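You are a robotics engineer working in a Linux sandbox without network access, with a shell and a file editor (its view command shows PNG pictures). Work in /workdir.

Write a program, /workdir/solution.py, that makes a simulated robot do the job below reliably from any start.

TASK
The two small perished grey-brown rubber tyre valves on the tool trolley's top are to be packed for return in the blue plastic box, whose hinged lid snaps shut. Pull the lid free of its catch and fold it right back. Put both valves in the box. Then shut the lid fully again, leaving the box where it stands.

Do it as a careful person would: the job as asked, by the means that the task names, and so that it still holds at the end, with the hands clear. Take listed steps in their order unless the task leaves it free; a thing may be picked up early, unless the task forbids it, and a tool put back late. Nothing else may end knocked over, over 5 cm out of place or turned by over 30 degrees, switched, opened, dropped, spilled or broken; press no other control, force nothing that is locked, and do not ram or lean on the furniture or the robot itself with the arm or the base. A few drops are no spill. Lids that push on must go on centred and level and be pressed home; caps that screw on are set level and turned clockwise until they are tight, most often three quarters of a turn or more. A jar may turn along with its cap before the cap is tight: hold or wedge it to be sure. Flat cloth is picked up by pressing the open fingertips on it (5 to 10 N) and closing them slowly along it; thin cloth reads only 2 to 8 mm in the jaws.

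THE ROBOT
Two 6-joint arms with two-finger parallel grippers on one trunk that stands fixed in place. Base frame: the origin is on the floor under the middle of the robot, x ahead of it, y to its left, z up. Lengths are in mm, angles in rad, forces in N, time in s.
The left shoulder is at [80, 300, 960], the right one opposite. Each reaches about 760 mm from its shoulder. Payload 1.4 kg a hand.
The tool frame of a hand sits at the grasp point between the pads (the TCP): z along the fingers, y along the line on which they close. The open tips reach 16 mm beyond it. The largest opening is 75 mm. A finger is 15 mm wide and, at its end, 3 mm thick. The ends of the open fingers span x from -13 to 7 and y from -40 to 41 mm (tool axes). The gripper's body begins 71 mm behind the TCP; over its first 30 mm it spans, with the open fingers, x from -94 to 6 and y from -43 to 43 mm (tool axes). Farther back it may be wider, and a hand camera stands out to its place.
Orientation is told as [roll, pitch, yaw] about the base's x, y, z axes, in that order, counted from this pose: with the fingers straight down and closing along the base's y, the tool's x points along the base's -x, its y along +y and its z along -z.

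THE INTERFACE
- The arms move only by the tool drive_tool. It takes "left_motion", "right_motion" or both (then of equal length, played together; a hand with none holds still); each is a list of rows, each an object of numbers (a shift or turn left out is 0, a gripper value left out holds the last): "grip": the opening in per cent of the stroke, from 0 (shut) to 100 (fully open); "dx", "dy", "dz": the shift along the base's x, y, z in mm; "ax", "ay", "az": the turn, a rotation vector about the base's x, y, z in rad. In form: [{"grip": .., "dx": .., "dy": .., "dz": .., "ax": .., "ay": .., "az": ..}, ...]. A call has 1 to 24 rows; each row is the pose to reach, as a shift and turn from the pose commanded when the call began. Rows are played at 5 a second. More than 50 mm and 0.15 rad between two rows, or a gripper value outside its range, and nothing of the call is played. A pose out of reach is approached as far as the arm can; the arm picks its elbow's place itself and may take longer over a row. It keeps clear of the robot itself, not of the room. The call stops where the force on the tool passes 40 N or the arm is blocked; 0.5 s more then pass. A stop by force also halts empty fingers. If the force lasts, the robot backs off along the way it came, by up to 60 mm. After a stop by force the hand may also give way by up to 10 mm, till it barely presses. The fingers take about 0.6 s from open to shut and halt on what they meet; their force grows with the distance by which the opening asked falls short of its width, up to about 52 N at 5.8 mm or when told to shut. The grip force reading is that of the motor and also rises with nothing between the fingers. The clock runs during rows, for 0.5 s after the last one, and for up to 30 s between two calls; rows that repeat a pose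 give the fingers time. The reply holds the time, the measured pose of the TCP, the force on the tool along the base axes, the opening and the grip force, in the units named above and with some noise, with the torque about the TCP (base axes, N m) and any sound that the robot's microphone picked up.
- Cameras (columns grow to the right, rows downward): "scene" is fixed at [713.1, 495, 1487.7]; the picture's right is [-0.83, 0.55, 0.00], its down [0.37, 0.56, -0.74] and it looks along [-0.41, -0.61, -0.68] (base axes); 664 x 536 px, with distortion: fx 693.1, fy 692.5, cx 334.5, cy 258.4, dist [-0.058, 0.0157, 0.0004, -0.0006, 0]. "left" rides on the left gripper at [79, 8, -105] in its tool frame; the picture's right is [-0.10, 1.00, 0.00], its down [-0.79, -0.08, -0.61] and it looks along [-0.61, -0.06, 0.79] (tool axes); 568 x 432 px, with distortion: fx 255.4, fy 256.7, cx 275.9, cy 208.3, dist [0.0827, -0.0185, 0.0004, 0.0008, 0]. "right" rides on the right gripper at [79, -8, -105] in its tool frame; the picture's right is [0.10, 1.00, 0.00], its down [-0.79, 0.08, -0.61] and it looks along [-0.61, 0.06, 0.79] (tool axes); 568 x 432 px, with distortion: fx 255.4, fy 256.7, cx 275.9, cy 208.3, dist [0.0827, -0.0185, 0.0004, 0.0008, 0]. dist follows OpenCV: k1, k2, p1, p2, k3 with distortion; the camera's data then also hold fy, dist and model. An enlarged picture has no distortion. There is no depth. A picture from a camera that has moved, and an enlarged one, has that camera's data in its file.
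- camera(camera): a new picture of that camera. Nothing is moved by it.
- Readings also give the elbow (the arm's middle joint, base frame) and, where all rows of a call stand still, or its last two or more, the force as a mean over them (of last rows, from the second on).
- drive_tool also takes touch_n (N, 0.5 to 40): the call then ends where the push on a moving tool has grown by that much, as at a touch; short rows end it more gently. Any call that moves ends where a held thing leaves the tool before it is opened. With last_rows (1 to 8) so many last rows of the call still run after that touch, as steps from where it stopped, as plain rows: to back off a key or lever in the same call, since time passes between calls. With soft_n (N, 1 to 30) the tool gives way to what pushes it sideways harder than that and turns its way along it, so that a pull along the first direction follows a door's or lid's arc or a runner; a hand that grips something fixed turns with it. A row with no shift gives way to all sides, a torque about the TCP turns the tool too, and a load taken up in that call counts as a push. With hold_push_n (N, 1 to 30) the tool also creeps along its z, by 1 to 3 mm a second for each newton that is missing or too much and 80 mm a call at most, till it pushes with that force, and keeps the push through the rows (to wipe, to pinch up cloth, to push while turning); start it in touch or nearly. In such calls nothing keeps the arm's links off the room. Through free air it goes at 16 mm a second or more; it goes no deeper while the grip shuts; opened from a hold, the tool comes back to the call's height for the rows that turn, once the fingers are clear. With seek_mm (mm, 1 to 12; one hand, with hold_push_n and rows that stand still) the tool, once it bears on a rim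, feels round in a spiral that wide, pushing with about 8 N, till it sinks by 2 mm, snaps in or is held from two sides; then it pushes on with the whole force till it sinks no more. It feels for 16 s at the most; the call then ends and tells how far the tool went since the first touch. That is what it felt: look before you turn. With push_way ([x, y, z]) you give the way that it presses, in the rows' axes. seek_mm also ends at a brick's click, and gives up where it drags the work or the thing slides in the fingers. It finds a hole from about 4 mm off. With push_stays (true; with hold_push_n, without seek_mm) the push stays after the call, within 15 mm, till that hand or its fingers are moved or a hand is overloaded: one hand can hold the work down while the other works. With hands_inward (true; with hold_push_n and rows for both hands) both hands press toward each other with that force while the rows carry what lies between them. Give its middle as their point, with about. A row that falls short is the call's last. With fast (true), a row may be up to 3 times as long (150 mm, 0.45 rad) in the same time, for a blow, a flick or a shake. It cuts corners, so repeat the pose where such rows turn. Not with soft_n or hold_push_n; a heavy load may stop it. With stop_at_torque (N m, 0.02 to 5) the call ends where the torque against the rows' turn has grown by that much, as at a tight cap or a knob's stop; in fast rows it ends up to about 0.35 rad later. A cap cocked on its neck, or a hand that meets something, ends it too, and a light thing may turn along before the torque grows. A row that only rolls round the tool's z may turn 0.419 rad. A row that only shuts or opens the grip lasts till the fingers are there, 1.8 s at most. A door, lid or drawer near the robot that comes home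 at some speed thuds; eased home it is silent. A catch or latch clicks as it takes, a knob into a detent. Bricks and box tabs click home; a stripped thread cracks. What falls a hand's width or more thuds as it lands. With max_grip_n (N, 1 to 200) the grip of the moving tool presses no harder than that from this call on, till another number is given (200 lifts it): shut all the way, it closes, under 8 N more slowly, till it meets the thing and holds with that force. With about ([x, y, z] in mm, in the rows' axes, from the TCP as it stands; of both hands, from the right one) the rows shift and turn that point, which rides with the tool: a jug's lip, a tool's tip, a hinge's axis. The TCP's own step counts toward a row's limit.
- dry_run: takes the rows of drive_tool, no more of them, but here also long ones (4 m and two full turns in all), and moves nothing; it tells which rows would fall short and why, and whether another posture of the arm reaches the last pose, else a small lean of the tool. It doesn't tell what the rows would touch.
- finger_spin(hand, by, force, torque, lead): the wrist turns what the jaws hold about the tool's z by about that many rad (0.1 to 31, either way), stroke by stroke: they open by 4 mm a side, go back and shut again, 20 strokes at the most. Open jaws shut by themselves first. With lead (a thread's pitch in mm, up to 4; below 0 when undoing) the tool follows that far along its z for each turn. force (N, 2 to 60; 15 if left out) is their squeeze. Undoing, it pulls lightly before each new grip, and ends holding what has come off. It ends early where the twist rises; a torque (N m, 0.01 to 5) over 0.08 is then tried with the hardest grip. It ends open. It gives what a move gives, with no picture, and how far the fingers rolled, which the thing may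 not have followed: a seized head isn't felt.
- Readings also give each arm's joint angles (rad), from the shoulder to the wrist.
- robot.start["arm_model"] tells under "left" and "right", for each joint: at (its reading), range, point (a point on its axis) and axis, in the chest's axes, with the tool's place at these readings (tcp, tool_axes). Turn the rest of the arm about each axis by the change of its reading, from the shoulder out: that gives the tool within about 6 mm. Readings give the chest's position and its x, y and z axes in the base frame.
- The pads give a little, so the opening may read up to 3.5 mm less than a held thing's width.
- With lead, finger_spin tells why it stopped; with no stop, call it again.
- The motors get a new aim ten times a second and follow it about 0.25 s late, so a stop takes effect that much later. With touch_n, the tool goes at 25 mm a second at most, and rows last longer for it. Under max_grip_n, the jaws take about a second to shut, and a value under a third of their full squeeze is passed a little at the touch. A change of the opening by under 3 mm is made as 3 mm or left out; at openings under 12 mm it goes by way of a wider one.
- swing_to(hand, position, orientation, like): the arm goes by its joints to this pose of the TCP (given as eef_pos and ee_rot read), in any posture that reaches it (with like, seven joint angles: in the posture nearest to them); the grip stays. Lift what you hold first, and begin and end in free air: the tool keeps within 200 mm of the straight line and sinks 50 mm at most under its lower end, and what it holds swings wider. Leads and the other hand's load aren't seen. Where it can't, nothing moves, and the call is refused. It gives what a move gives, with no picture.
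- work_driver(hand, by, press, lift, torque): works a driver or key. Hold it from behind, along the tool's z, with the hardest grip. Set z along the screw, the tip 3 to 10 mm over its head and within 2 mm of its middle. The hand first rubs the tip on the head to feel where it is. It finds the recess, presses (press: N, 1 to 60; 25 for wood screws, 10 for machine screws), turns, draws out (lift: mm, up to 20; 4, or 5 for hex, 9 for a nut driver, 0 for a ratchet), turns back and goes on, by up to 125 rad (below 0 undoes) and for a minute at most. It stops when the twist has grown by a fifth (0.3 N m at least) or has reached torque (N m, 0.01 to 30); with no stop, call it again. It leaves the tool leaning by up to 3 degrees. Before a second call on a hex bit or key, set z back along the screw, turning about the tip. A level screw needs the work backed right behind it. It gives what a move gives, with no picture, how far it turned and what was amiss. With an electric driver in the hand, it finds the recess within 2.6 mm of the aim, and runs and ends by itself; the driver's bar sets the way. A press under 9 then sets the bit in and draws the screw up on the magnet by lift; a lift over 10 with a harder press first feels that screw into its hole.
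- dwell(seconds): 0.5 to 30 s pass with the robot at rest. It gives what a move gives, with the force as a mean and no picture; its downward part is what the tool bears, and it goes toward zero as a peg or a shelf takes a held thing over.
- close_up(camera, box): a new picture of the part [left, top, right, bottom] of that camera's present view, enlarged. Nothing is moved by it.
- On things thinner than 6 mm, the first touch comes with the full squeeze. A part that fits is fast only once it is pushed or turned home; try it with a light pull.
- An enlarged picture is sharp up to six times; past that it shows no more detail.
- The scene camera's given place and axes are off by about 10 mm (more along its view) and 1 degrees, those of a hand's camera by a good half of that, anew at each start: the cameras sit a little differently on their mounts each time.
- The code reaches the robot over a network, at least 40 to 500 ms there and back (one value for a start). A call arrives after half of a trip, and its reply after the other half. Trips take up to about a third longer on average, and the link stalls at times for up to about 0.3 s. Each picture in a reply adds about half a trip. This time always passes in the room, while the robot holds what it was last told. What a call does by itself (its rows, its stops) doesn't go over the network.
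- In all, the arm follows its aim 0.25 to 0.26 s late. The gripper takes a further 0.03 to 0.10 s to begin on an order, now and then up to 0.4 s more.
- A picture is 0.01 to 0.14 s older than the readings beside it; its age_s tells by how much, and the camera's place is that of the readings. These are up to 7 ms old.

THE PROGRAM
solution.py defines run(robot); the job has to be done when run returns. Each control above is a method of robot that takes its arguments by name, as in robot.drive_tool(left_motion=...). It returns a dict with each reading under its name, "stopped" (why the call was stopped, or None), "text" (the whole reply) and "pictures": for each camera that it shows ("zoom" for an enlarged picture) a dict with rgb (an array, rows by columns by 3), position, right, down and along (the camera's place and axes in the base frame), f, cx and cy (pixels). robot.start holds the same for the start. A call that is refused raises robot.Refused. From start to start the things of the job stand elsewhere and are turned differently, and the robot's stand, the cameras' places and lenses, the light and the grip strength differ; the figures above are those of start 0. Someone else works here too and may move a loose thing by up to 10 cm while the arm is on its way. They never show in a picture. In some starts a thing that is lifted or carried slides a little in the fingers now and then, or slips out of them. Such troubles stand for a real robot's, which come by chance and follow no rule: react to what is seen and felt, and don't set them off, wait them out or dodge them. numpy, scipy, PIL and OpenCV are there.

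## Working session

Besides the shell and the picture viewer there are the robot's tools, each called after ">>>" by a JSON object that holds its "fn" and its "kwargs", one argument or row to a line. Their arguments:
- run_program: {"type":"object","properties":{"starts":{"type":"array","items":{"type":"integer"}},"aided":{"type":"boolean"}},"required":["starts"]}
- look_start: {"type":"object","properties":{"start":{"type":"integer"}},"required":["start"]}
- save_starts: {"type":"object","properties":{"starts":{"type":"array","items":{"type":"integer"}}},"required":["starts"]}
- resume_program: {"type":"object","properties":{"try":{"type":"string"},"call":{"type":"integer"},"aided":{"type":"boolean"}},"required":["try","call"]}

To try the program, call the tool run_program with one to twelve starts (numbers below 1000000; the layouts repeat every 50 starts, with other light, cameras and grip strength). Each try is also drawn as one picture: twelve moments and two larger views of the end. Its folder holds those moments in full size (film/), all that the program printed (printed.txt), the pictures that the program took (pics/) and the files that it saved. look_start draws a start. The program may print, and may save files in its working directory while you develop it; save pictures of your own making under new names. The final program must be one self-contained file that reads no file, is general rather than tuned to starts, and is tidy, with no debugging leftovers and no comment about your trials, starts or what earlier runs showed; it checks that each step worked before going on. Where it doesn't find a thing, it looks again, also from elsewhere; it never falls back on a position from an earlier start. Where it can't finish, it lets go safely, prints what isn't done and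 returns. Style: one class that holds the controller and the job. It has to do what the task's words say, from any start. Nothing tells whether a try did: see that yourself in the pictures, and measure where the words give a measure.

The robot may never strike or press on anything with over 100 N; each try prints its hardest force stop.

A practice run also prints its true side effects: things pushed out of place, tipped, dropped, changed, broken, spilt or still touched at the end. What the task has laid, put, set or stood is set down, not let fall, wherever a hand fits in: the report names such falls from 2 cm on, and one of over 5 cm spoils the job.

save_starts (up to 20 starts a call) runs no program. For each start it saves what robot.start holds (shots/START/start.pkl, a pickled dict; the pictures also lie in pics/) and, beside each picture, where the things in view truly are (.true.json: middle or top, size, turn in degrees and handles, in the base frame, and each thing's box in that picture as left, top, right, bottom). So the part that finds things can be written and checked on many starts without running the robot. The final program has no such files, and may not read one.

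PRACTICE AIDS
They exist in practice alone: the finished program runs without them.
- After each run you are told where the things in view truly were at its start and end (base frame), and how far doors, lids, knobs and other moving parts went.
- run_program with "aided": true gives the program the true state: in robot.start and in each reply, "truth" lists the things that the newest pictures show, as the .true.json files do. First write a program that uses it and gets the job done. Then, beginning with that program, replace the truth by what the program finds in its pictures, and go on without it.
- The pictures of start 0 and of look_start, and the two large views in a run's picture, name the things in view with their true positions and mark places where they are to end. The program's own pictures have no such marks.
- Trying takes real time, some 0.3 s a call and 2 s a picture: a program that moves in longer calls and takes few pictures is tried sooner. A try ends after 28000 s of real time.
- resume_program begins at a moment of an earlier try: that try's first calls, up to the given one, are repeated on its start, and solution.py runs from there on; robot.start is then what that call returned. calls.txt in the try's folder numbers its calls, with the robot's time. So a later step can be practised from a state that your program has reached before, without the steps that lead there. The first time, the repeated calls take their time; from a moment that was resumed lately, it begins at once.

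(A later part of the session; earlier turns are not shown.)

```bash
cd /workdir && cat src/00_head.py src/10_arms.py
```

```text
"""Pack two tyre valves into the snap-lid box on the tool trolley.

Lengths are in mm, angles in degrees unless they are joint angles, forces in N. Poses are 4 x 4
matrices. The box frame lies on the mat under the box's middle, with x toward the lid's tab.
"""
import functools
import itertools

import cv2
import numpy as np
from scipy import ndimage
from scipy.spatial.transform import Rotation

inv, norm = np.linalg.inv, np.linalg.norm

LEFT, RIGHT = 'left', 'right'
OTHER = {LEFT: RIGHT, RIGHT: LEFT}
UP = np.array([0.0, 0.0, 1.0])
TIP = np.array([0.0, 0.0, 16.0])                      # the ends of the shut fingers, in the tool frame
MAT = 770.0                                           # height of the trolley's top
HINGE = np.array([-71.0, 0.0, 44.0])                  # in the box frame
WIDE_OPEN, AJAR = 105.0, 2.6                          # the lid at its stop, and lying on its catch
LID_RESTS = (WIDE_OPEN, 0.0, AJAR, 60.0, 66.0, 72.0, 78.0, 85.0)
STIFFNESS = np.array([80, 80, 80, 10, 10, 10.0])      # of the joints, N m per rad
BENT = np.array([-4, -4, 0.6, -4, 0.35, -4]), np.array([4, 4, 4, 4, 2.8, 4])    # keeps the arms off singular postures
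FRICTION = np.array([3, 13, 10, 5, 6, 4]) * 1e-3      # by which a joint trails its aim, rad

# What the pictures are to tell. For each arm: the offsets of its six joints, the shift of its foot,
# and the shift and turn of its camera. Then the box's spot (x, y, heading).
ARM = {LEFT: slice(0, 15), RIGHT: slice(15, 30)}
BOX = slice(30, 33)
ARM_DOUBT = np.array([0.5, 0.5, 0.5, 3.5, 1.3, 2.5, 4, 4, 4, 0.7, 0.7, 1, 0.55, 0.55, 0.55])
VIEW_DOUBT = np.array([0.8, 0.8, 0.8, 0.15, 0.15, 0.15])
STRAY = 0.03                                          # by which an arm's error changes along its way
GOOD_FIT = 0.87
FINGER_EDGES = np.array([[(-13, 37.3, 6.7), (-32.4, 37.3, -23.1)], [(5.7, 37.3, 6.4), (10.3, 37.6, -45.6)],
                         [(6.8, 41.1, 6.5), (8.7, 44, -17.5)], [(9.2, 48, -27.6), (10.9, 56.8, -53.4)]])

CELL = 5.0                                            # of the map of the trolley's top
GRID = np.stack(np.meshgrid(np.arange(250, 900, CELL), np.arange(-450, 520, CELL), indexing='ij'), -1)
LOW, TALL = 22.0, 200.0                               # heights allowed for flat and for bulky things
SQUEEZE = 4.5                                         # with which the box is held while it slides
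TRAIL = np.array([4.0, 4.0, 4.0])                     # by which the sliding box stays behind the hands
PEG_GAP, PEG_LOAD = 44.0, 24.0                        # of the fingers that stand behind the box as a stop
FORK_GAP = 50.0                                       # of the fingers that lie either side of the lid
PEG_TIP = TIP + (5, 0, 0)
PRY_GAP, PRY_HEIGHT = 24.0, 73.0                      # of the fingers that part the lid from the box

PINCH = np.array([1.0, 0.0, 9.0])                     # where the fingers hold a valve, in the tool frame
PICK_GAP, RELEASE_GAP = 36.0, 27.0
FLOOR, BRIM = 4.0, 44.0                               # of the open box

# A valve lies along x with its cap ahead. Points of its hull, on its rubber cone and just beside that:
VALVE_RADIUS = 9.0
VALVE = np.array([(x, radius * np.cos(a), radius * np.sin(a)) for x, radius in ((-14, 9), (0, 8), (15, 5), (30, 4))
                  for a in np.arange(8) * np.pi / 4])
CONE = np.array([(x, y * (5.2 - 0.16 * x), 0) for x in range(-11, 16, 5) for y in (-1, 0, 1)])
AROUND_CONE = np.array([(x, y * (11.5 - 0.16 * x), 0) for x in range(-11, 16, 5) for y in (-1, 1)]
                       + [(-19, y, 0) for y in (-5, 0, 5)])


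class Failed(Exception):
    """A step of the job that could not be done."""


def pose(turn=np.eye(3), place=(0, 0, 0)):
    T = np.eye(4)
    T[:3, :3], T[:3, 3] = turn, place
    return T


def rot(vector):
    return cv2.Rodrigues(np.asarray(vector, float))[0]


def shift(x=0.0, y=0.0, z=0.0):
    return pose(place=(x, y, z))


def turn(axis, degrees):
    return pose(rot(np.radians(degrees) * np.eye(3)['xyz'.index(axis)]))


def apply(T, points):
    return np.asarray(points, float) @ T[:3, :3].T + T[:3, 3]


def twist(A, B):
    """Shift and rotation vector, along the base axes, that lead from pose A to pose B."""
    return np.r_[B[:3, 3] - A[:3, 3], Rotation.from_matrix(B[:3, :3] @ A[:3, :3].T).as_rotvec()]


def nudge(step):
    """Pose from a shift and a rotation vector in degrees."""
    return pose(rot(np.radians(step[3:])), step[:3])


def nudge_of(T):
    return np.r_[T[:3, 3], np.degrees(Rotation.from_matrix(T[:3, :3]).as_rotvec())]


def moved(T, step):
    return pose(rot(step[3:]) @ T[:3, :3], T[:3, 3] + step[:3])


def wrap(degrees):
    return (degrees + 180) % 360 - 180


def heading(vector):
    return np.degrees(np.arctan2(vector[1], vector[0]))


def flat(spot):
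    """Frame on the mat at spot = (x, y, heading)."""
    return shift(spot[0], spot[1], MAT) @ turn('z', spot[2])


def near(spot, other, distance):
    return norm(spot[:2] - other[:2]) < distance and abs(wrap(spot[2] - other[2])) < distance / 2


def pointing(at, bearing, tilt, roll=0.0, point=TIP):
    """Tool pose with a point of the fingers at a place. They point down and, by tilt, toward the
    bearing; without roll they close across the bearing and the camera rides behind them."""
    down = pose(np.diag([-1.0, 1.0, -1.0]))
    return (shift(*at) @ turn('z', bearing) @ turn('y', -tilt) @ turn('z', roll) @ down
            @ shift(*-np.asarray(point, float)))


def block(xs, ys, zs):
    return np.array([(x, y, z) for x in xs for y in ys for z in zs], float)


def hull_of(mask):
    hull = np.zeros(mask.shape, np.uint8)
    if mask.any():
        cv2.fillConvexPoly(hull, cv2.convexHull(cv2.findNonZero(mask.astype(np.uint8))), 1)
    return hull > 0


def outline(inset, z, steps=6):
    """The box's rounded outline at a height, drawn in by inset."""
    angles = np.concatenate([np.linspace(0, np.pi / 2, steps) + k * np.pi / 2 for k in range(4)])
    middles = np.repeat([(42.3, 77.9), (-42.3, 77.9), (-42.3, -77.9), (42.3, -77.9)], steps, axis=0)
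    return np.c_[middles + max(27.1 - inset, 4) * np.c_[np.cos(angles), np.sin(angles)], np.full(4 * steps, z)]


def rod(x, z, radius, ys):
    angles = np.arange(10) * np.pi / 5
    return np.array([(x + radius * np.cos(a), y, z + radius * np.sin(a)) for a in angles for y in ys])


def swing_of(lid):
    return shift(*HINGE) @ turn('y', -lid) @ shift(*-HINGE)


def box_parts(lid=0.0):
    """Corner points of the box's convex parts, with the lid open by an angle."""
    swung = swing_of(lid)
    base = np.vstack([outline(*ring) for ring in ((9.8, 0), (6.3, 3.6), (0, 43))])
    cover = np.vstack([outline(*ring) for ring in ((0, 44.5), (2.7, 67.1), (4.3, 68.2), (9.4, 72.1), (25.1, 73.8))])
    tab = np.vstack([rod(71.8, 50, 3.5, (-33.5, 33.5)), block((62, 71.8), (-34.5, 34.5), (47, 53))])
    return [base, apply(swung, cover), apply(swung, tab), block((60, 71.9), (-23.9, 23.9), (22.3, 42)),
            rod(-70.3, 44, 4, (38.4, 77.8)), rod(-70.3, 44, 4, (-77.8, -38.4))]


def beside_box(points):
    """How far points of the box frame lie outside its upright walls."""
    return norm(np.maximum(abs(points[..., :2]) - (42.3, 77.9), 0), axis=-1) - 27.1


def hand_parts(gap):
    """Corner points of the hand's convex parts in the tool frame: fingers, body, wrist and camera."""
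    finger = np.vstack([block((-4, 7), (gap / 2, gap / 2 + 3), (16,)), block((-80, 7), (gap / 2, gap / 2 + 30), (-58,))])
    return [finger, finger * [1, -1, 1], block((-94, 7), (-46, 46), (-68, -101)), block((-84, -4), (-40, 40), (-101, -220)),
            block((0, 60), (-12, 12), (-105, -130)), block((60, 100), (-25, 25), (-92, -130))]


@functools.lru_cache(maxsize=64)
def hand_points(gap):
    """Points throughout the fingers, and throughout the rest of the hand."""
    def fill(part, *counts):
        weights = [np.linspace([1, 0], [0, 1], count) for count in counts]
        return np.einsum('ai,bj,ck,ijkx->abcx', *weights, part[np.lexsort(part.T)].reshape(2, 2, 2, 3)).reshape(-1, 3)

    parts = hand_parts(gap)
    return np.vstack([fill(part, 13, 2, 7) for part in parts[:2]]), np.vstack([fill(part, 5, 5, 5) for part in parts[2:]])


class ValvePacker:
    def __init__(self, robot):
        self.robot = robot
        self.now = dict(robot.start)
        self.arm = {hand: self.read_arm(hand) for hand in (LEFT, RIGHT)}
        self.aim = {hand: self.reading(hand) for hand in self.arm}
        self.lag = {hand: np.array([-FRICTION, FRICTION]) for hand in self.arm}
        self.load = {hand: np.zeros(6) for hand in self.arm}
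        self.state = np.zeros(33)
        self.spread = np.diag(np.r_[ARM_DOUBT, ARM_DOUBT, np.ones(3)] ** 2)
        self.lid = None                               # its angle, once the box is found
        self.outset = None                            # the last view, state and spread before it was touched
        self.touched = False
        self.pivot = None                             # the place where it was turned
        self.held = None                              # hull of the valve in the right hand, in the tool frame
        self.views = []
        self.off_low = self.off_tall = np.full(GRID.shape[:2], 1e3)
        self.top = np.ones(GRID.shape[:2], bool)
        self.tilts = {}
        self.seen_from = {hand: self.reading(hand)[:3, 3] for hand in self.arm}

    # ------------------------------------------------------------------ arms

    def read_arm(self, hand):
        model, used = self.now['arm_model'][hand], [0, 1, 3, 4, 5, 6]
        chest = pose(np.array(self.now['chest axes']).T, self.now['chest position'])
        axes = np.array(model['axis'])[used] @ chest[:3, :3].T
        tool_turn = Rotation.from_matrix(chest[:3, :3] @ np.array(model['tool_axes']).T).as_matrix()
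        return dict(at=np.array(model['at'])[used], range=np.array(model['range'])[used].T,
                    points=apply(chest, np.array(model['point'])[used]),
                    axes=axes / norm(axes, axis=1)[:, None],
                    tool=pose(tool_turn, apply(chest, model['tcp'])))

    def chain(self, hand, joints, state=None):
        """The tool's pose, and a point on and the direction of each joint's axis: as the motors
        read them or, given a state, as they truly are."""
        arm, T, points, axes = self.arm[hand], np.eye(4), [], []
        if state is not None:
            offsets = np.radians(state[ARM[hand]][:6])
            levers = np.cross(arm['axes'], arm['tool'][:3, 3] - arm['points'])
            T, joints = shift(*state[ARM[hand]][6:9] - offsets @ levers), joints + offsets
        for point, axis, angle in zip(arm['points'], arm['axes'], joints - arm['at']):
            points.append(apply(T, point))
            axes.append(T[:3, :3] @ axis)
            R = rot(axis * angle)
            T = T @ pose(R, point - R @ point)
        return T @ arm['tool'], np.array(points), np.array(axes)

    def solve(self, hand, target, state, seed=None, margin=0.01):
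        """Joint angles for a pose of the tool, and by how much they miss it."""
        low, high = self.arm[hand]['range']
        if state is not None:
            low, high = np.maximum(low, BENT[0]), np.minimum(high, BENT[1])
        joints = self.arm[hand]['at'] if seed is None else seed
        for _ in range(40):
            T, points, axes = self.chain(hand, joints, state)
            miss = twist(T, target) * [1, 1, 1, 200, 200, 200]
            J = np.vstack([np.cross(axes, T[:3, 3] - points).T, 200 * axes.T])
            step = np.linalg.solve(J.T @ J + 60 * np.eye(6), J.T @ miss)
            before, joints = joints, np.clip(joints + step / max(1, abs(step).max() / 0.4), low + margin, high - margin)
            if abs(joints - before).max() < 2e-4:
                break
        return joints, norm(miss)

    def reaches(self, hand, target, margin=0.06):
        return self.solve(hand, target, self.state, margin=margin)[1] < 1

    def reading(self, hand):
        R = Rotation.from_euler('xyz', self.now[hand + '_ee_rot']).as_matrix()
        return pose(R @ np.diag([-1.0, 1.0, -1.0]), self.now[hand + '_eef_pos'])

    def joints(self, hand, T=None):
        seed = np.array(self.now[hand + '_joint angles'])[[0, 1, 3, 4, 5, 6]]
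        return self.solve(hand, self.reading(hand) if T is None else T, None, seed, margin=-0.2)[0]

    def tool(self, hand):
        return self.chain(hand, self.joints(hand), self.state)[0]

    def gap(self, hand):
        return self.now[hand + '_finger_gap']

    def drive(self, paths, gaps=None, **options):
        """Plays lists of commanded poses; tells whether they were played to their end."""
        count = max(map(len, paths.values()))
        for first in range(0, count, 24):
            motions = {}
            for hand, path in paths.items():
                part = (path + path[-1:] * count)[first:min(first + 24, count)]
                grip = {'grip': float(gaps[hand]) / 0.75} if hand in (gaps or {}) else {}
                motions[hand + '_motion'] = [
                    dict(zip(('dx', 'dy', 'dz', 'ax', 'ay', 'az'), twist(self.aim[hand], T).tolist()), **grip)
                    for T in part]
                self.aim[hand] = part[-1]
            reply = self.robot.drive_tool(**motions, **options)
            self.now.update(reply)
            if reply['stopped'] or 'out of reach' in reply['text']:
                for hand in paths:
                    self.aim[hand], self.load[hand] = self.reading(hand), np.zeros(6)
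                return False
        return True

    def follow(self, plans, gaps=None, rest=0, learn=True, **options):
        """Plays lists of (joint angles, joint torques), aiming beyond them by friction and load."""
        paths, ways = {}, {}
        for hand, plan in plans.items():
            joints, last = self.joints(hand), self.aim[hand]
            T, points, axes = self.chain(hand, joints)
            levers = np.maximum(norm(np.cross(axes, T[:3, 3] - points), axis=1), 60)
            lead = np.clip(self.joints(hand, last) - joints - self.load[hand] / STIFFNESS, *self.lag[hand])
            way, path = np.full(6, -1), []
            for goal, torques in plan:
                turning = abs(goal - joints) * levers > 0.35
                way = np.where(turning, goal > joints, way)
                lead = np.where(turning, np.where(goal > joints, self.lag[hand][1], self.lag[hand][0]), lead)
                joints = np.where(turning, goal, joints)
                aim = np.clip(joints + lead + torques / STIFFNESS, *(self.arm[hand]['range'] + [[0.004], [-0.004]]))
                step = twist(last, self.chain(hand, aim)[0])
                rows = int(max(norm(step[:3]) / 48, norm(step[3:]) / 0.145)) + 1
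                path += [moved(last, step * (row + 1) / rows) for row in range(rows)]
                last = path[-1]
            paths[hand], ways[hand], self.load[hand] = path + [last] * rest, way, torques
        done = self.drive(paths, gaps, **options)
        for hand in plans if done and learn else ():
            miss = plans[hand][-1][0] - self.joints(hand)
            for joint in np.flatnonzero(ways[hand] >= 0):
                side = ways[hand][joint]
                limits = sorted([0, (2 * side - 1) * 2.5 * FRICTION[joint]])
                self.lag[hand][side, joint] = np.clip(self.lag[hand][side, joint] + 0.8 * miss[joint], *limits)
        return done

    def plan(self, hand, stages):
        """Joint angles and torques for stages of (tool pose, force that the fingertips exert)."""
        joints, rows = self.joints(hand), []
        for T, force in stages:
            joints, _ = self.solve(hand, T, self.state, joints)
            T, points, axes = self.chain(hand, joints, self.state)
            rows.append((joints, np.cross(axes, apply(T, TIP) - points) @ force / 1000))
        return rows

    @staticmethod
    def line(start, end, stride=35.0, force=np.zeros(3)):
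        step = twist(start, end)
        rows = int(max(norm(step[:3]) / stride, norm(step[3:]) / 0.11)) + 1
        return [(moved(start, step * (row + 1) / rows), force) for row in range(rows)]

    def move(self, hand, *targets, stride=35.0, gap=None, within=None, **options):
        """Straight moves through free air; with within, the last pose is met that closely."""
        stages = [(self.tool(hand), None)]
        for T in targets:
            stages += self.line(stages[-1][0], T, stride)
        done = self.follow({hand: self.plan(hand, stages[1:])}, None if gap is None else {hand: gap}, **options)
        for _ in range(3 if within else 0):
            if not done or norm(self.tool(hand)[:3, 3] - targets[-1][:3, 3]) < within:
                break
            done = self.follow({hand: self.plan(hand, stages[-1:])}, rest=1)
        return done

    def joint_line(self, hand, start, end):
        samples = [self.chain(hand, joints)[0] for joints in np.linspace(start, end, 9)]
        steps = np.array([twist(A, B) for A, B in zip(samples, samples[1:])])
        rows = int(8 * max(norm(steps[:, :3], axis=1).max() / 44, norm(steps[:, 3:], axis=1).max() / 0.135)) + 1
        return np.linspace(start, end, rows + 1)[1:]

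    def press(self, stages, gaps=None, rest=1, **options):
        """Plays stages of (tool pose, force) in contact, with one hand or both."""
        return self.follow({hand: self.plan(hand, rows) for hand, rows in stages.items()}, gaps, rest, learn=False, **options)
```

```bash
cd /workdir && cat src/20_sight.py src/30_survey.py
```

```text
    # ------------------------------------------------------------------ pictures

    def picture(self, hand):
        place, foot = self.reading(hand)[:3, 3], np.arange(6, 9) + ARM[hand].start
        self.spread[foot, foot] += (STRAY * norm(place - self.seen_from[hand])) ** 2
        self.seen_from[hand] = place
        return self.view_from(hand, self.robot.camera(camera=hand)['pictures'][hand])

    def view_from(self, hand, shot):
        axes = Rotation.from_matrix(np.c_[shot['right'], shot['down'], shot['along']]).as_matrix()
        lens = np.array([[shot['f'], 0, shot['cx']], [0, shot.get('fy', shot['f']), shot['cy']], [0, 0, 1]])
        view = dict(hand=hand, rgb=shot['rgb'], K=lens, dist=np.array(shot.get('dist', np.zeros(5)), float),
                    joints=self.joints(hand), mount=inv(self.reading(hand)) @ pose(axes, shot['position']))
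        own = hand_parts(self.gap(hand))[:2] + [block((-94, 9), (-60, 60), (-90, -56))]
        parts = [apply(self.tool(hand), part) for part in own]
        for part in hand_parts(self.gap(OTHER[hand])):
            part = apply(self.tool(OTHER[hand]), part)
            if apply(inv(self.eye(view)), part)[:, 2].min() > 20:
                parts.append(part)
        view['hidden'] = ndimage.distance_transform_edt(~self.cover(view, parts)) < 0.05 * shot['f']
        return view

    def eye(self, view, state=None):
        state = self.state if state is None else state
        hand = view['hand']
        return self.chain(hand, view['joints'], state)[0] @ nudge(state[ARM[hand]][9:]) @ view['mount']

    @staticmethod
    def through_lens(view, local):
        plane = local[..., :2] / np.maximum(local[..., 2:], 5)
        k1, k2, _, _, k3 = view['dist']
        square = np.minimum((plane ** 2).sum(-1, keepdims=True), 2.0)
        plane = plane * (1 + k1 * square + k2 * square ** 2 + k3 * square ** 3)
        return plane * np.diag(view['K'])[:2] + view['K'][:2, 2]

    def project(self, view, points):
        return self.through_lens(view, apply(inv(self.eye(view)), np.reshape(points, (-1, 3))))

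    def seat_camera(self, views):
        """Finds how a camera sits on its mount from the edges of the open fingers in its pictures."""
        view, best = views[0], np.zeros(3)
        edges = np.linspace(FINGER_EDGES[:, 0], FINGER_EDGES[:, 1], 12, axis=1)
        edges = apply(inv(view['mount']), np.vstack([edges, edges * [1, -1, 1]]))
        for blur, step, count in ((2.0, 1.6, 9), (1.0, 0.3, 6)):
            shifts = best + step * block(*[range(-count, count + 1)] * 3) * (1, 1, 2)
            pixels = self.through_lens(view, edges + shifts[:, None, None])
            along = pixels[:, :, -1:] - pixels[:, :, :1]
            across = along[..., ::-1] * [1, -1] * blur / norm(along, axis=-1, keepdims=True)
            sides = [(pixels + sign * across).reshape(len(shifts), -1, 2).astype(np.float32) for sign in (1, -1)]
            contrast = 0
            for shot in views:
                colour = cv2.GaussianBlur(np.log(shot['rgb'].astype(np.float32) + 20), (0, 0), blur)
                one, other = (cv2.remap(colour, side, None, cv2.INTER_LINEAR) for side in sides)
                contrast += np.sqrt(norm(one - other, axis=2)).sum(1)
            best = shifts[contrast.argmax()]
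        self.state[ARM[view['hand']]][9:12] = -view['mount'][:3, :3] @ best

    @staticmethod
    def unproject(view, pixels):
        return cv2.undistortPoints(np.asarray(pixels, float).reshape(-1, 1, 2), view['K'], view['dist'])[:, 0]

    def on_plane(self, view, pixels, height):
        """Where the rays of pixels meet a level plane at a height over the mat."""
        plane, eye = self.unproject(view, pixels), self.eye(view)
        rays = np.c_[plane, np.ones(len(plane))] @ eye[:3, :3].T
        return eye[:3, 3] + rays * (MAT + height - eye[2, 3]) / np.minimum(rays[:, 2:], -0.02)

    def cover(self, view, parts):
        """The pixels that convex parts cover."""
        mask = np.zeros(view['rgb'].shape[:2], np.uint8)
        for part in parts:
            cv2.fillConvexPoly(mask, cv2.convexHull(self.project(view, part).clip(-9e3, 9e3).astype(np.int32)), 1)
        return mask > 0

    def sample(self, view, points, image):
        """An image's values at the pixels of points, NaN where these are not in view."""
        u, v = self.project(view, points).T
        seen = ndimage.map_coordinates(view['hidden'], [v, u], order=0, cval=True) == 0
        values = ndimage.map_coordinates(image.astype(np.float32), [v, u], order=1)
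        return np.where(seen, values, np.nan).reshape(np.shape(points)[:-1])

    @staticmethod
    def blue(view, expected=True):
        """The pixels that have the blue found where the box is expected, those that may be a sheen
        on it, and how blue each pixel is."""
        red, green, blue = cv2.GaussianBlur(view['rgb'].astype(np.float32), (0, 0), 0.7).transpose(2, 0, 1)
        depth = (blue - red) / (blue + 1)
        bluish = (blue - red > 18) & (green > 0.3 * blue) & (green < 0.9 * blue)
        sure = bluish & (depth > 0.42) & expected
        if sure.sum() < 50:
            return sure, sure, blue
        mask = bluish & (depth > max(0.77 * np.median(depth[sure]), 0.36))
        mask |= (blue > min(1.12 * np.percentile(blue[sure], 70), 250)) & (blue - red > 25)
        sheen = (blue > 0.85 * np.median(blue[sure])) & (blue - red > 10)
        return ndimage.binary_opening(mask, np.ones((3, 3))), sheen, blue - 0.7 * red

    def box_edge(self, view, expected):
        """The blue patches that lie mostly on the expected pixels, and the points of their outline."""
        mask, sheen, strength = self.blue(view, expected)
        labels, _ = ndimage.label(mask & (ndimage.distance_transform_edt(~expected) < 45))
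        sizes = np.bincount(labels.ravel())
        mask = ((np.bincount(labels.ravel(), expected.ravel()) > 0.3 * sizes) & (sizes > 30))[labels] & (labels > 0)
        mask |= sheen & hull_of(mask)
        mask = ndimage.binary_fill_holes(cv2.morphologyEx(mask.astype(np.uint8), cv2.MORPH_CLOSE, np.ones((5, 5))))
        clear = ndimage.binary_erosion(~view['hidden'], iterations=3)
        points, across = [np.zeros((0, 2))], np.arange(-3, 3.01, 0.25)
        for contour in cv2.findContours(mask.astype(np.uint8), cv2.RETR_EXTERNAL, cv2.CHAIN_APPROX_NONE)[0]:
            pixels = contour[:, 0]
            smooth = ndimage.gaussian_filter1d(pixels.astype(float), 1.5, axis=0, mode='wrap')
            normals = (np.roll(smooth, -1, 0) - np.roll(smooth, 1, 0))[:, ::-1] * [1, -1]
            normals /= norm(normals, axis=1)[:, None] + 1e-9
            probes = smooth[:, None] + normals[:, None] * across[:, None]
            profile = ndimage.map_coordinates(strength, [probes[..., 1], probes[..., 0]], order=1, mode='nearest')
            weights = abs(np.gradient(profile, axis=1)) ** 3 + 1e-9
            exact = smooth + normals * (weights @ across / weights.sum(1))[:, None]
            points.append(exact[clear[pixels[:, 1], pixels[:, 0]]][::2])
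        return mask, np.vstack(points)

    @staticmethod
    def match(edge, parts, box_to_camera):
        """For each outline point, the nearest place on the model's outline and the normal there."""
        best = np.full(len(edge), np.inf)
        places, normals = np.zeros((len(edge), 3)), np.zeros((len(edge), 2))
        for part in parts:
            local = apply(box_to_camera, part)
            depth = np.maximum(local[:, 2], 5)
            plane = local[:, :2] / depth[:, None]
            a = cv2.convexHull(plane.astype(np.float32), returnPoints=False).ravel()
            b = np.roll(a, -1)
            sides = plane[b] - plane[a]
            outward = sides[:, ::-1] * [1, -1] / (norm(sides, axis=1)[:, None] + 1e-12)
            beyond = edge @ outward.T - (plane[a] * outward).sum(1)
            k, distance = beyond.argmax(1), beyond.max(1)
            t = (((edge - plane[a[k]]) * sides[k]).sum(1) / ((sides[k] ** 2).sum(1) + 1e-12)).clip(0, 1)
            t = t * depth[a[k]] / (t * depth[a[k]] + (1 - t) * depth[b[k]])
            nearer = distance < best
            best[nearer], normals[nearer] = distance[nearer], outward[k[nearer]]
            places[nearer] = (part[a[k]] + t[:, None] * (part[b[k]] - part[a[k]]))[nearer]
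        return places, normals

    def fit(self, view, edge, model, spread, lid=0.0):
        """Finds the parameters with which model(parameters), the box's pose in the camera's frame,
        explains the outline points. spread is their covariance beforehand; returns them, their
        covariance after this view and each point's miss in pixels."""
        edge, parts, focal = self.unproject(view, edge), box_parts(lid), view['K'][0, 0]
        x, prior = np.zeros(len(spread)), inv(spread)
        for scale in np.r_[np.geomspace(20, 0.6, 18), [0.6] * 8]:
            places, normals = self.match(edge, parts, model(x))

            def misses(parameters):
                local = apply(model(parameters), places)
                return ((edge - local[:, :2] / np.maximum(local[:, 2:], 5)) * normals).sum(1) * focal

            miss = misses(x)
            J = np.array([misses(x + step) - miss for step in 1e-4 * np.eye(len(x))]).T / 1e-4
            weights = 1 / (1 + (miss / scale) ** 2) / (3 * scale) ** 2
            information = J.T @ (J * weights[:, None]) + prior
            x = x - np.linalg.solve(information, J.T @ (weights * miss) + prior @ x)
        return x, inv(information), miss

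    def explain(self, view, lid=0.0, learn=True):
        """Fits the box to a view from about where it is believed to be. Returns how well it fits,
        from 0 to 1; a good fit corrects the box's spot and the arms' errors."""
        def relative(state):
            return inv(self.eye(view, state)) @ flat(state[BOX])

        spread, view['close'] = self.spread, 0.0
        mask, edge = self.box_edge(view, self.box_pixels(view, flat(self.state[BOX]), lid))
        if len(edge) < 40:
            return 0.0
        before = relative(self.state)
        slopes = np.array([nudge_of(relative(self.state + step) @ inv(before))
                           for step in 0.01 * np.eye(len(self.state))]).T / 0.01
        doubt = slopes @ spread @ slopes.T + np.diag(VIEW_DOUBT ** 2)
        step, doubt_left, miss = self.fit(view, edge, lambda x: nudge(x) @ before, doubt, lid)
        seen = nudge(step) @ before
        drawn, shown = self.box_pixels(view, self.eye(view) @ seen, lid), ~view['hidden']
        overlap = (drawn & mask & shown).sum() / max(((drawn | mask) & shown).sum(), 1)
        quality = overlap * (0.7 + 0.3 * (abs(miss) < 1.2).mean()) * (step @ inv(doubt) @ step < 60)
        if learn and quality > GOOD_FIT:
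            gain = spread @ slopes.T @ inv(doubt)
            state = self.state + gain @ step
            explained = (slopes @ gain @ step)
            self.state = state + gain @ (nudge_of(nudge(explained) @ before @ inv(relative(state))))
            self.spread = spread - gain @ (doubt - doubt_left) @ gain.T
        view['close'] = (abs(miss) < 0.7).mean()
        view['box'], view['edge'], view['miss'], view['chi'] = self.eye(view) @ seen, edge, miss, step @ inv(doubt) @ step
        return quality

    def box_pixels(self, view, box, lid=0.0):
        return self.cover(view, [apply(box, part) for part in box_parts(lid)])

    # ------------------------------------------------------------------ the trolley's top

    def box(self):
        return flat(self.state[BOX])

    def against_mat(self, view, mat):
        """Holds a view against the colour at some points of the bare mat. Tells for each cell of the map
        whether it is in view, whether it has another colour, and whether it is uneven in any way."""
        cells = np.dstack([GRID, np.full(GRID.shape[:2], MAT)])
        colour = np.log(cv2.GaussianBlur(view['rgb'].astype(np.float32), (0, 0), 1.0) + 12)
        blocked = view['hidden'] | (ndimage.distance_transform_edt(~self.box_pixels(view, self.box(), self.lid)) < 7)
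        mat = mat[self.sample(view, mat, blocked) == 0]
        if len(mat) < 10:
            return np.zeros((3, *GRID.shape[:2]), bool)
        u, v = self.project(view, mat).round().astype(int).T
        colour -= np.median(colour[v, u], axis=0)
        light = colour.mean(2)
        odd = (light > 0.55) | (norm(colour - light[..., None], axis=2) > 0.14)
        rough = odd | (light < -0.65) | (np.hypot(*np.gradient(light)) > 0.05)
        return (self.sample(view, cells, blocked) == 0, self.sample(view, cells, ndimage.binary_closing(odd, iterations=2)) > 0.5,
                self.sample(view, cells, rough) > 0.5)

    def chart(self):
        """Maps the distances to flat things, the rim among them, and to bulky ones."""
        cells = np.dstack([GRID, np.full(GRID.shape[:2], MAT)])
        ring = apply(self.box(), np.vstack([outline(-width, 0, 12) for width in (15, 30, 45, 60)]))
        seen = coloured = uneven = 0
        for view in self.views:
            shown, odd, rough = self.against_mat(view, ring)
            weight = shown / norm(cells - self.eye(view)[:3, 3], axis=2) ** 4
            seen, coloured, uneven = seen + weight, coloured + weight * odd, uneven + weight * rough
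        beside = beside_box(apply(inv(self.box()), cells))
        labels, _ = ndimage.label((uneven >= 0.5 * seen) & (beside > 4) & ((seen > 0) | (beside > 70)))
        labels, _ = ndimage.label(ndimage.binary_opening((np.bincount(labels.ravel()) < 10)[labels] | (labels == 0), iterations=2))
        free = labels == labels.flat[beside.argmin()]
        self.top = ndimage.binary_dilation(hull_of(ndimage.binary_opening(free, iterations=5)), iterations=7)
        self.off_low = ndimage.distance_transform_edt(free) * CELL
        self.chart_bulky(coloured > 0.65 * seen)

    def chart_bulky(self, coloured):
        cores = ndimage.distance_transform_edt(coloured & self.top) * CELL > 21
        if cores.any():
            self.off_tall = ndimage.distance_transform_edt(~cores) * CELL - 35

    @staticmethod
    def on_map(layer, points):
        cells = (points[..., :2] - GRID[0, 0]) / CELL
        return ndimage.map_coordinates(layer, np.moveaxis(cells, -1, 0), float, order=1, mode='nearest')

    def clearance(self, T, gap=0.0, fingers=True, box=True, sink=0.0):
        """The least distance of a hand from the mat and the things on it. For the fingers, the mat
        counts as lower by sink."""
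        tips, body = hand_points(gap)
        points = apply(T, np.vstack([body, tips]) if fingers else body)
        height = points[:, 2] - MAT
        distances = [height + sink * (np.arange(len(points)) >= len(body)),
                     np.maximum(self.on_map(self.off_low, points), height - LOW),
                     np.maximum(self.on_map(self.off_tall, points), height - TALL)]
        if box and self.lid is not None:
            base = apply(inv(self.box()), points)
            cover, wall = apply(inv(swing_of(self.lid)), base), beside_box(base)
            distances += [np.maximum(abs(wall + 3) - 3 if self.lid > 90 else wall, height - BRIM),
                          np.maximum(beside_box(cover), abs(cover[:, 2] - 60) - 16)]
        return np.min(distances)

    def travel(self, targets, gaps=None):
        """Moves by the joints, with the arm raised on the way as far as the things require."""
        plans = {}
        for hand, T in targets.items():
            start, (end, _) = self.joints(hand), self.solve(hand, T, self.state, margin=0.03)
            gap, routes = max(self.gap(hand), (gaps or {}).get(hand, 0)), []
            for lift in (0, 0.12, 0.25, 0.4):
                up = np.array([0, -lift, 0, 0, 0, 0])
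                corners = [start, start + up, end + up, end] if lift else [start, end]
                route = np.vstack([self.joint_line(hand, a, b) for a, b in zip(corners, corners[1:])])
                room = [self.clearance(self.chain(hand, joints, self.state)[0], gap) for joints in (start, *route)]
                routes.append((min(min(room) - min(room[0], room[-1], 40) + 3, 0), -lift, route))
                if routes[-1][0] == 0:
                    break
            plans[hand] = [(joints, np.zeros(6)) for joints in max(routes, key=lambda r: r[:2])[2]]
        return self.follow(plans, gaps, rest=1)

    def park(self, *hands):
        """Takes hands out of the way; from there the left camera watches the box."""
        poses = {LEFT: pointing((300, 380, 1010), -40, 28), RIGHT: pointing((260, -270, 1020), 10, 8)}
        return self.travel({hand: poses[hand] for hand in hands})

    # ------------------------------------------------------------------ finding the box

    def wake(self):
        """Lifts the hands clear of the trolley and finds how their cameras sit."""
        views = {hand: [self.view_from(hand, self.now['pictures'][hand])] for hand in self.arm}
        for roll in (0, 55):
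            targets = {hand: pointing((320, side * 300, 1000), 0, 8, side * roll) for hand, side in ((LEFT, 1), (RIGHT, -1))}
            self.follow({hand: self.plan(hand, self.line(self.tool(hand), T)) for hand, T in targets.items()},
                        {LEFT: 75, RIGHT: 75}, rest=1)
            for hand in self.arm:
                views[hand].append(self.picture(hand))
        for hand in self.arm:
            self.seat_camera(views[hand])

    def look(self, hand, target, distance=340.0, roll=0.0, tilt=0):
        """Takes a picture of a place from as steeply above as the arm allows."""
        bearing = heading(np.subtract(target, self.arm[hand]['points'][0]))
        point = np.array([79, 0, -105]) + distance * np.array([-0.34, 0, 0.94])
        for tilt in range(tilt, 76, 4):
            T = pointing(target, bearing, tilt, roll, point)
            if self.clearance(T) > (45 if self.lid is not None else 130) and self.reaches(hand, T, 0.08):
                self.travel({hand: T}, {hand: 0})
                break
        return self.picture(hand)

    def blue_patches(self, view):
        """Middle and heading of each blue patch that could be the box or a part of it."""
        size = np.array(view['hidden'].shape)
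        places = self.on_plane(view, np.argwhere(np.ones(size))[:, ::-1], 60).reshape(*size, 3)[..., :2]
        in_reach = (abs(places - (540, 50)) < (260, 420)).all(2) & ~view['hidden']
        labels, _ = ndimage.label(ndimage.binary_opening(self.blue(view, in_reach)[0] & in_reach, np.ones((7, 7))))
        sizes, patches = np.bincount(labels.ravel()), []
        for label in np.argsort(-sizes[1:])[:3] + 1:
            middle, sides, angle = cv2.minAreaRect(places[labels == label].astype(np.float32))
            if 45 < min(sides) and max(sides) < 400:
                patches.append(np.array([*middle, angle + 90 * (sides[0] > sides[1])]))
        return patches

    def suppose(self, spot, doubt):
        """Takes the box to be at a spot, whatever was known of it before."""
        self.state[BOX] = spot
        self.spread[BOX], self.spread[:, BOX] = 0, 0
        self.spread[BOX, BOX] = np.diag(np.square(doubt))

    def recognise(self, view, lid=0.0, headings=None):
        """Tries the box on each blue patch of a view; keeps the best fit if it is a good one."""
        kept, trials = (self.state.copy(), self.spread.copy()), []
        for patch in self.blue_patches(view):
            for facing in headings or (patch[2], patch[2] + 90):
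                self.state, self.spread = kept[0].copy(), kept[1].copy()
                self.suppose((*patch[:2], facing), (50, 50, 20))
                trials.append((self.explain(view, lid), self.state, self.spread))
        quality, *best = max(trials, key=lambda trial: trial[0], default=(0,))
        self.state, self.spread = best if quality > GOOD_FIT else kept
        return quality > GOOD_FIT

    def search_box(self):
        for hand, place in ((LEFT, (480, 170)), (LEFT, (480, 20)), (LEFT, (620, 230)), (RIGHT, (420, -100))):
            self.park(OTHER[hand])
            view = self.look(hand, (*place, MAT + 40), 400)
            if self.recognise(view):
                return view
            for patch in self.blue_patches(view):
                view = self.look(hand, (*patch[:2], MAT + 40), 380)
                if self.recognise(view):
                    return view
        raise Failed('the blue box was not found')

    def face_front(self):
        """Fits all views with either long side as the front and keeps the better; returns its lead."""
        kept, trials = (self.state, self.spread), []
        for flip in (0, 180):
            self.state, self.spread = kept[0].copy(), kept[1].copy()
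            self.suppose(kept[0][BOX] + (0, 0, flip), (15, 15, 6))
            for view in self.views:
                self.explain(view)
            trials.append((sum(view['close'] for view in self.views), self.state, self.spread))
        trials.sort(key=lambda trial: trial[0])
        _, self.state, self.spread = trials[1]
        return trials[1][0] - trials[0][0]

    def survey(self):
        """Finds the box, which way it faces and what else is on the trolley, and calibrates the arms on it."""
        self.lid, self.views = None, []
        self.views.append(self.search_box())
        self.lid, middle = 0.0, apply(self.box(), (0, 0, 40))
        self.park(RIGHT)
        self.views += [self.look(LEFT, middle, 340, roll) for roll in (-95, -45, 20, 80)]
        for roll, tilt in ((45, 28), (-45, 28), (-95, 28), (95, 28), (None, None)):
            before = self.state, self.spread
            if self.face_front() > 0.3 or roll is None:
                break
            self.state, self.spread = before
            self.views.append(self.look(LEFT, middle, 300, roll, tilt))
        self.views += [self.look(LEFT, (480, -130, MAT), 450, roll) for roll in (0, -60)]
        self.chart()
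        self.park(LEFT)
        for roll in (-70, 0, 50):
            self.views.append(self.look(RIGHT, middle, 340, roll))
            self.explain(self.views[-1])
        self.chart()
        self.locate()

    def glance(self, *hands):
        """Takes pictures from where the hands are; tells whether the box is seen about where it should be."""
        return any([self.explain(self.picture(hand), self.lid) > GOOD_FIT for hand in hands])

    def lid_seen(self, view, angles):
        """Takes the lid to be at the one of some angles that fits a view best; tells whether any fits."""
        fits = [(self.explain(view, angle, learn=False) > GOOD_FIT) * (1 + view['close']) for angle in angles]
        if max(fits):
            self.lid = angles[np.argmax(fits)]
            self.explain(view, self.lid)
        return max(fits) > 0

    def jostled(self, doubt):
        """Allows for the box to have been pushed by about a distance."""
        self.spread[BOX, BOX] += np.diag([doubt, doubt, doubt / 3]) ** 2

    def locate(self, angles=None):
        """Finds the box again after it may have moved, and at which of some angles its lid is."""
        angles = angles or (self.lid,)
        self.lid = WIDE_OPEN if WIDE_OPEN in angles else self.lid
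        for hand, roll in ((LEFT, 0), (LEFT, -70), (RIGHT, 0), (LEFT, 60)):
            self.park(OTHER[hand])
            view = self.look(hand, apply(self.box(), (0, 0, 40)), 380, roll)
            if self.lid_seen(view, angles) or (
                    any(self.recognise(view, angle, [self.state[BOX][2]]) for angle in angles) and self.lid_seen(view, angles)):
                if not self.touched:
                    self.outset = view, self.state.copy(), self.spread.copy()
                return view
        raise Failed('the box is no longer to be seen')

    def approach(self, spot, targets, gaps):
        """Brings the hands to poses near the box; tells whether it still stands at the spot that they are meant for."""
        self.travel(targets, gaps)
        if not (self.glance(LEFT, RIGHT) and near(self.state[BOX], spot, 14)):
            self.locate()
            if not near(self.state[BOX], spot, 14):
                return False
            self.travel(targets, gaps)
            self.glance(LEFT, RIGHT)
        self.touched = True
        return True

    def home(self):
        """Where the box stood at the outset. What is believed of the arms has drifted since then; a
        view from the same pose as then, read with both beliefs, tells by how much."""
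        first, state, spread = self.outset
        hand = first['hand']
        self.park(OTHER[hand])
        self.travel({hand: self.chain(hand, first['joints'], self.state)[0]}, {hand: 0})
        view = self.picture(hand)
        if self.explain(view, self.lid) < GOOD_FIT:
            view = self.locate()
        kept, (self.state, self.spread) = (self.state, self.spread), (state.copy(), spread.copy())
        self.suppose(kept[0][BOX], (30, 30, 8))
        self.explain(view, self.lid)
        drift = kept[0][BOX] - self.state[BOX]
        self.state, self.spread = kept
        return state[BOX] + drift
```

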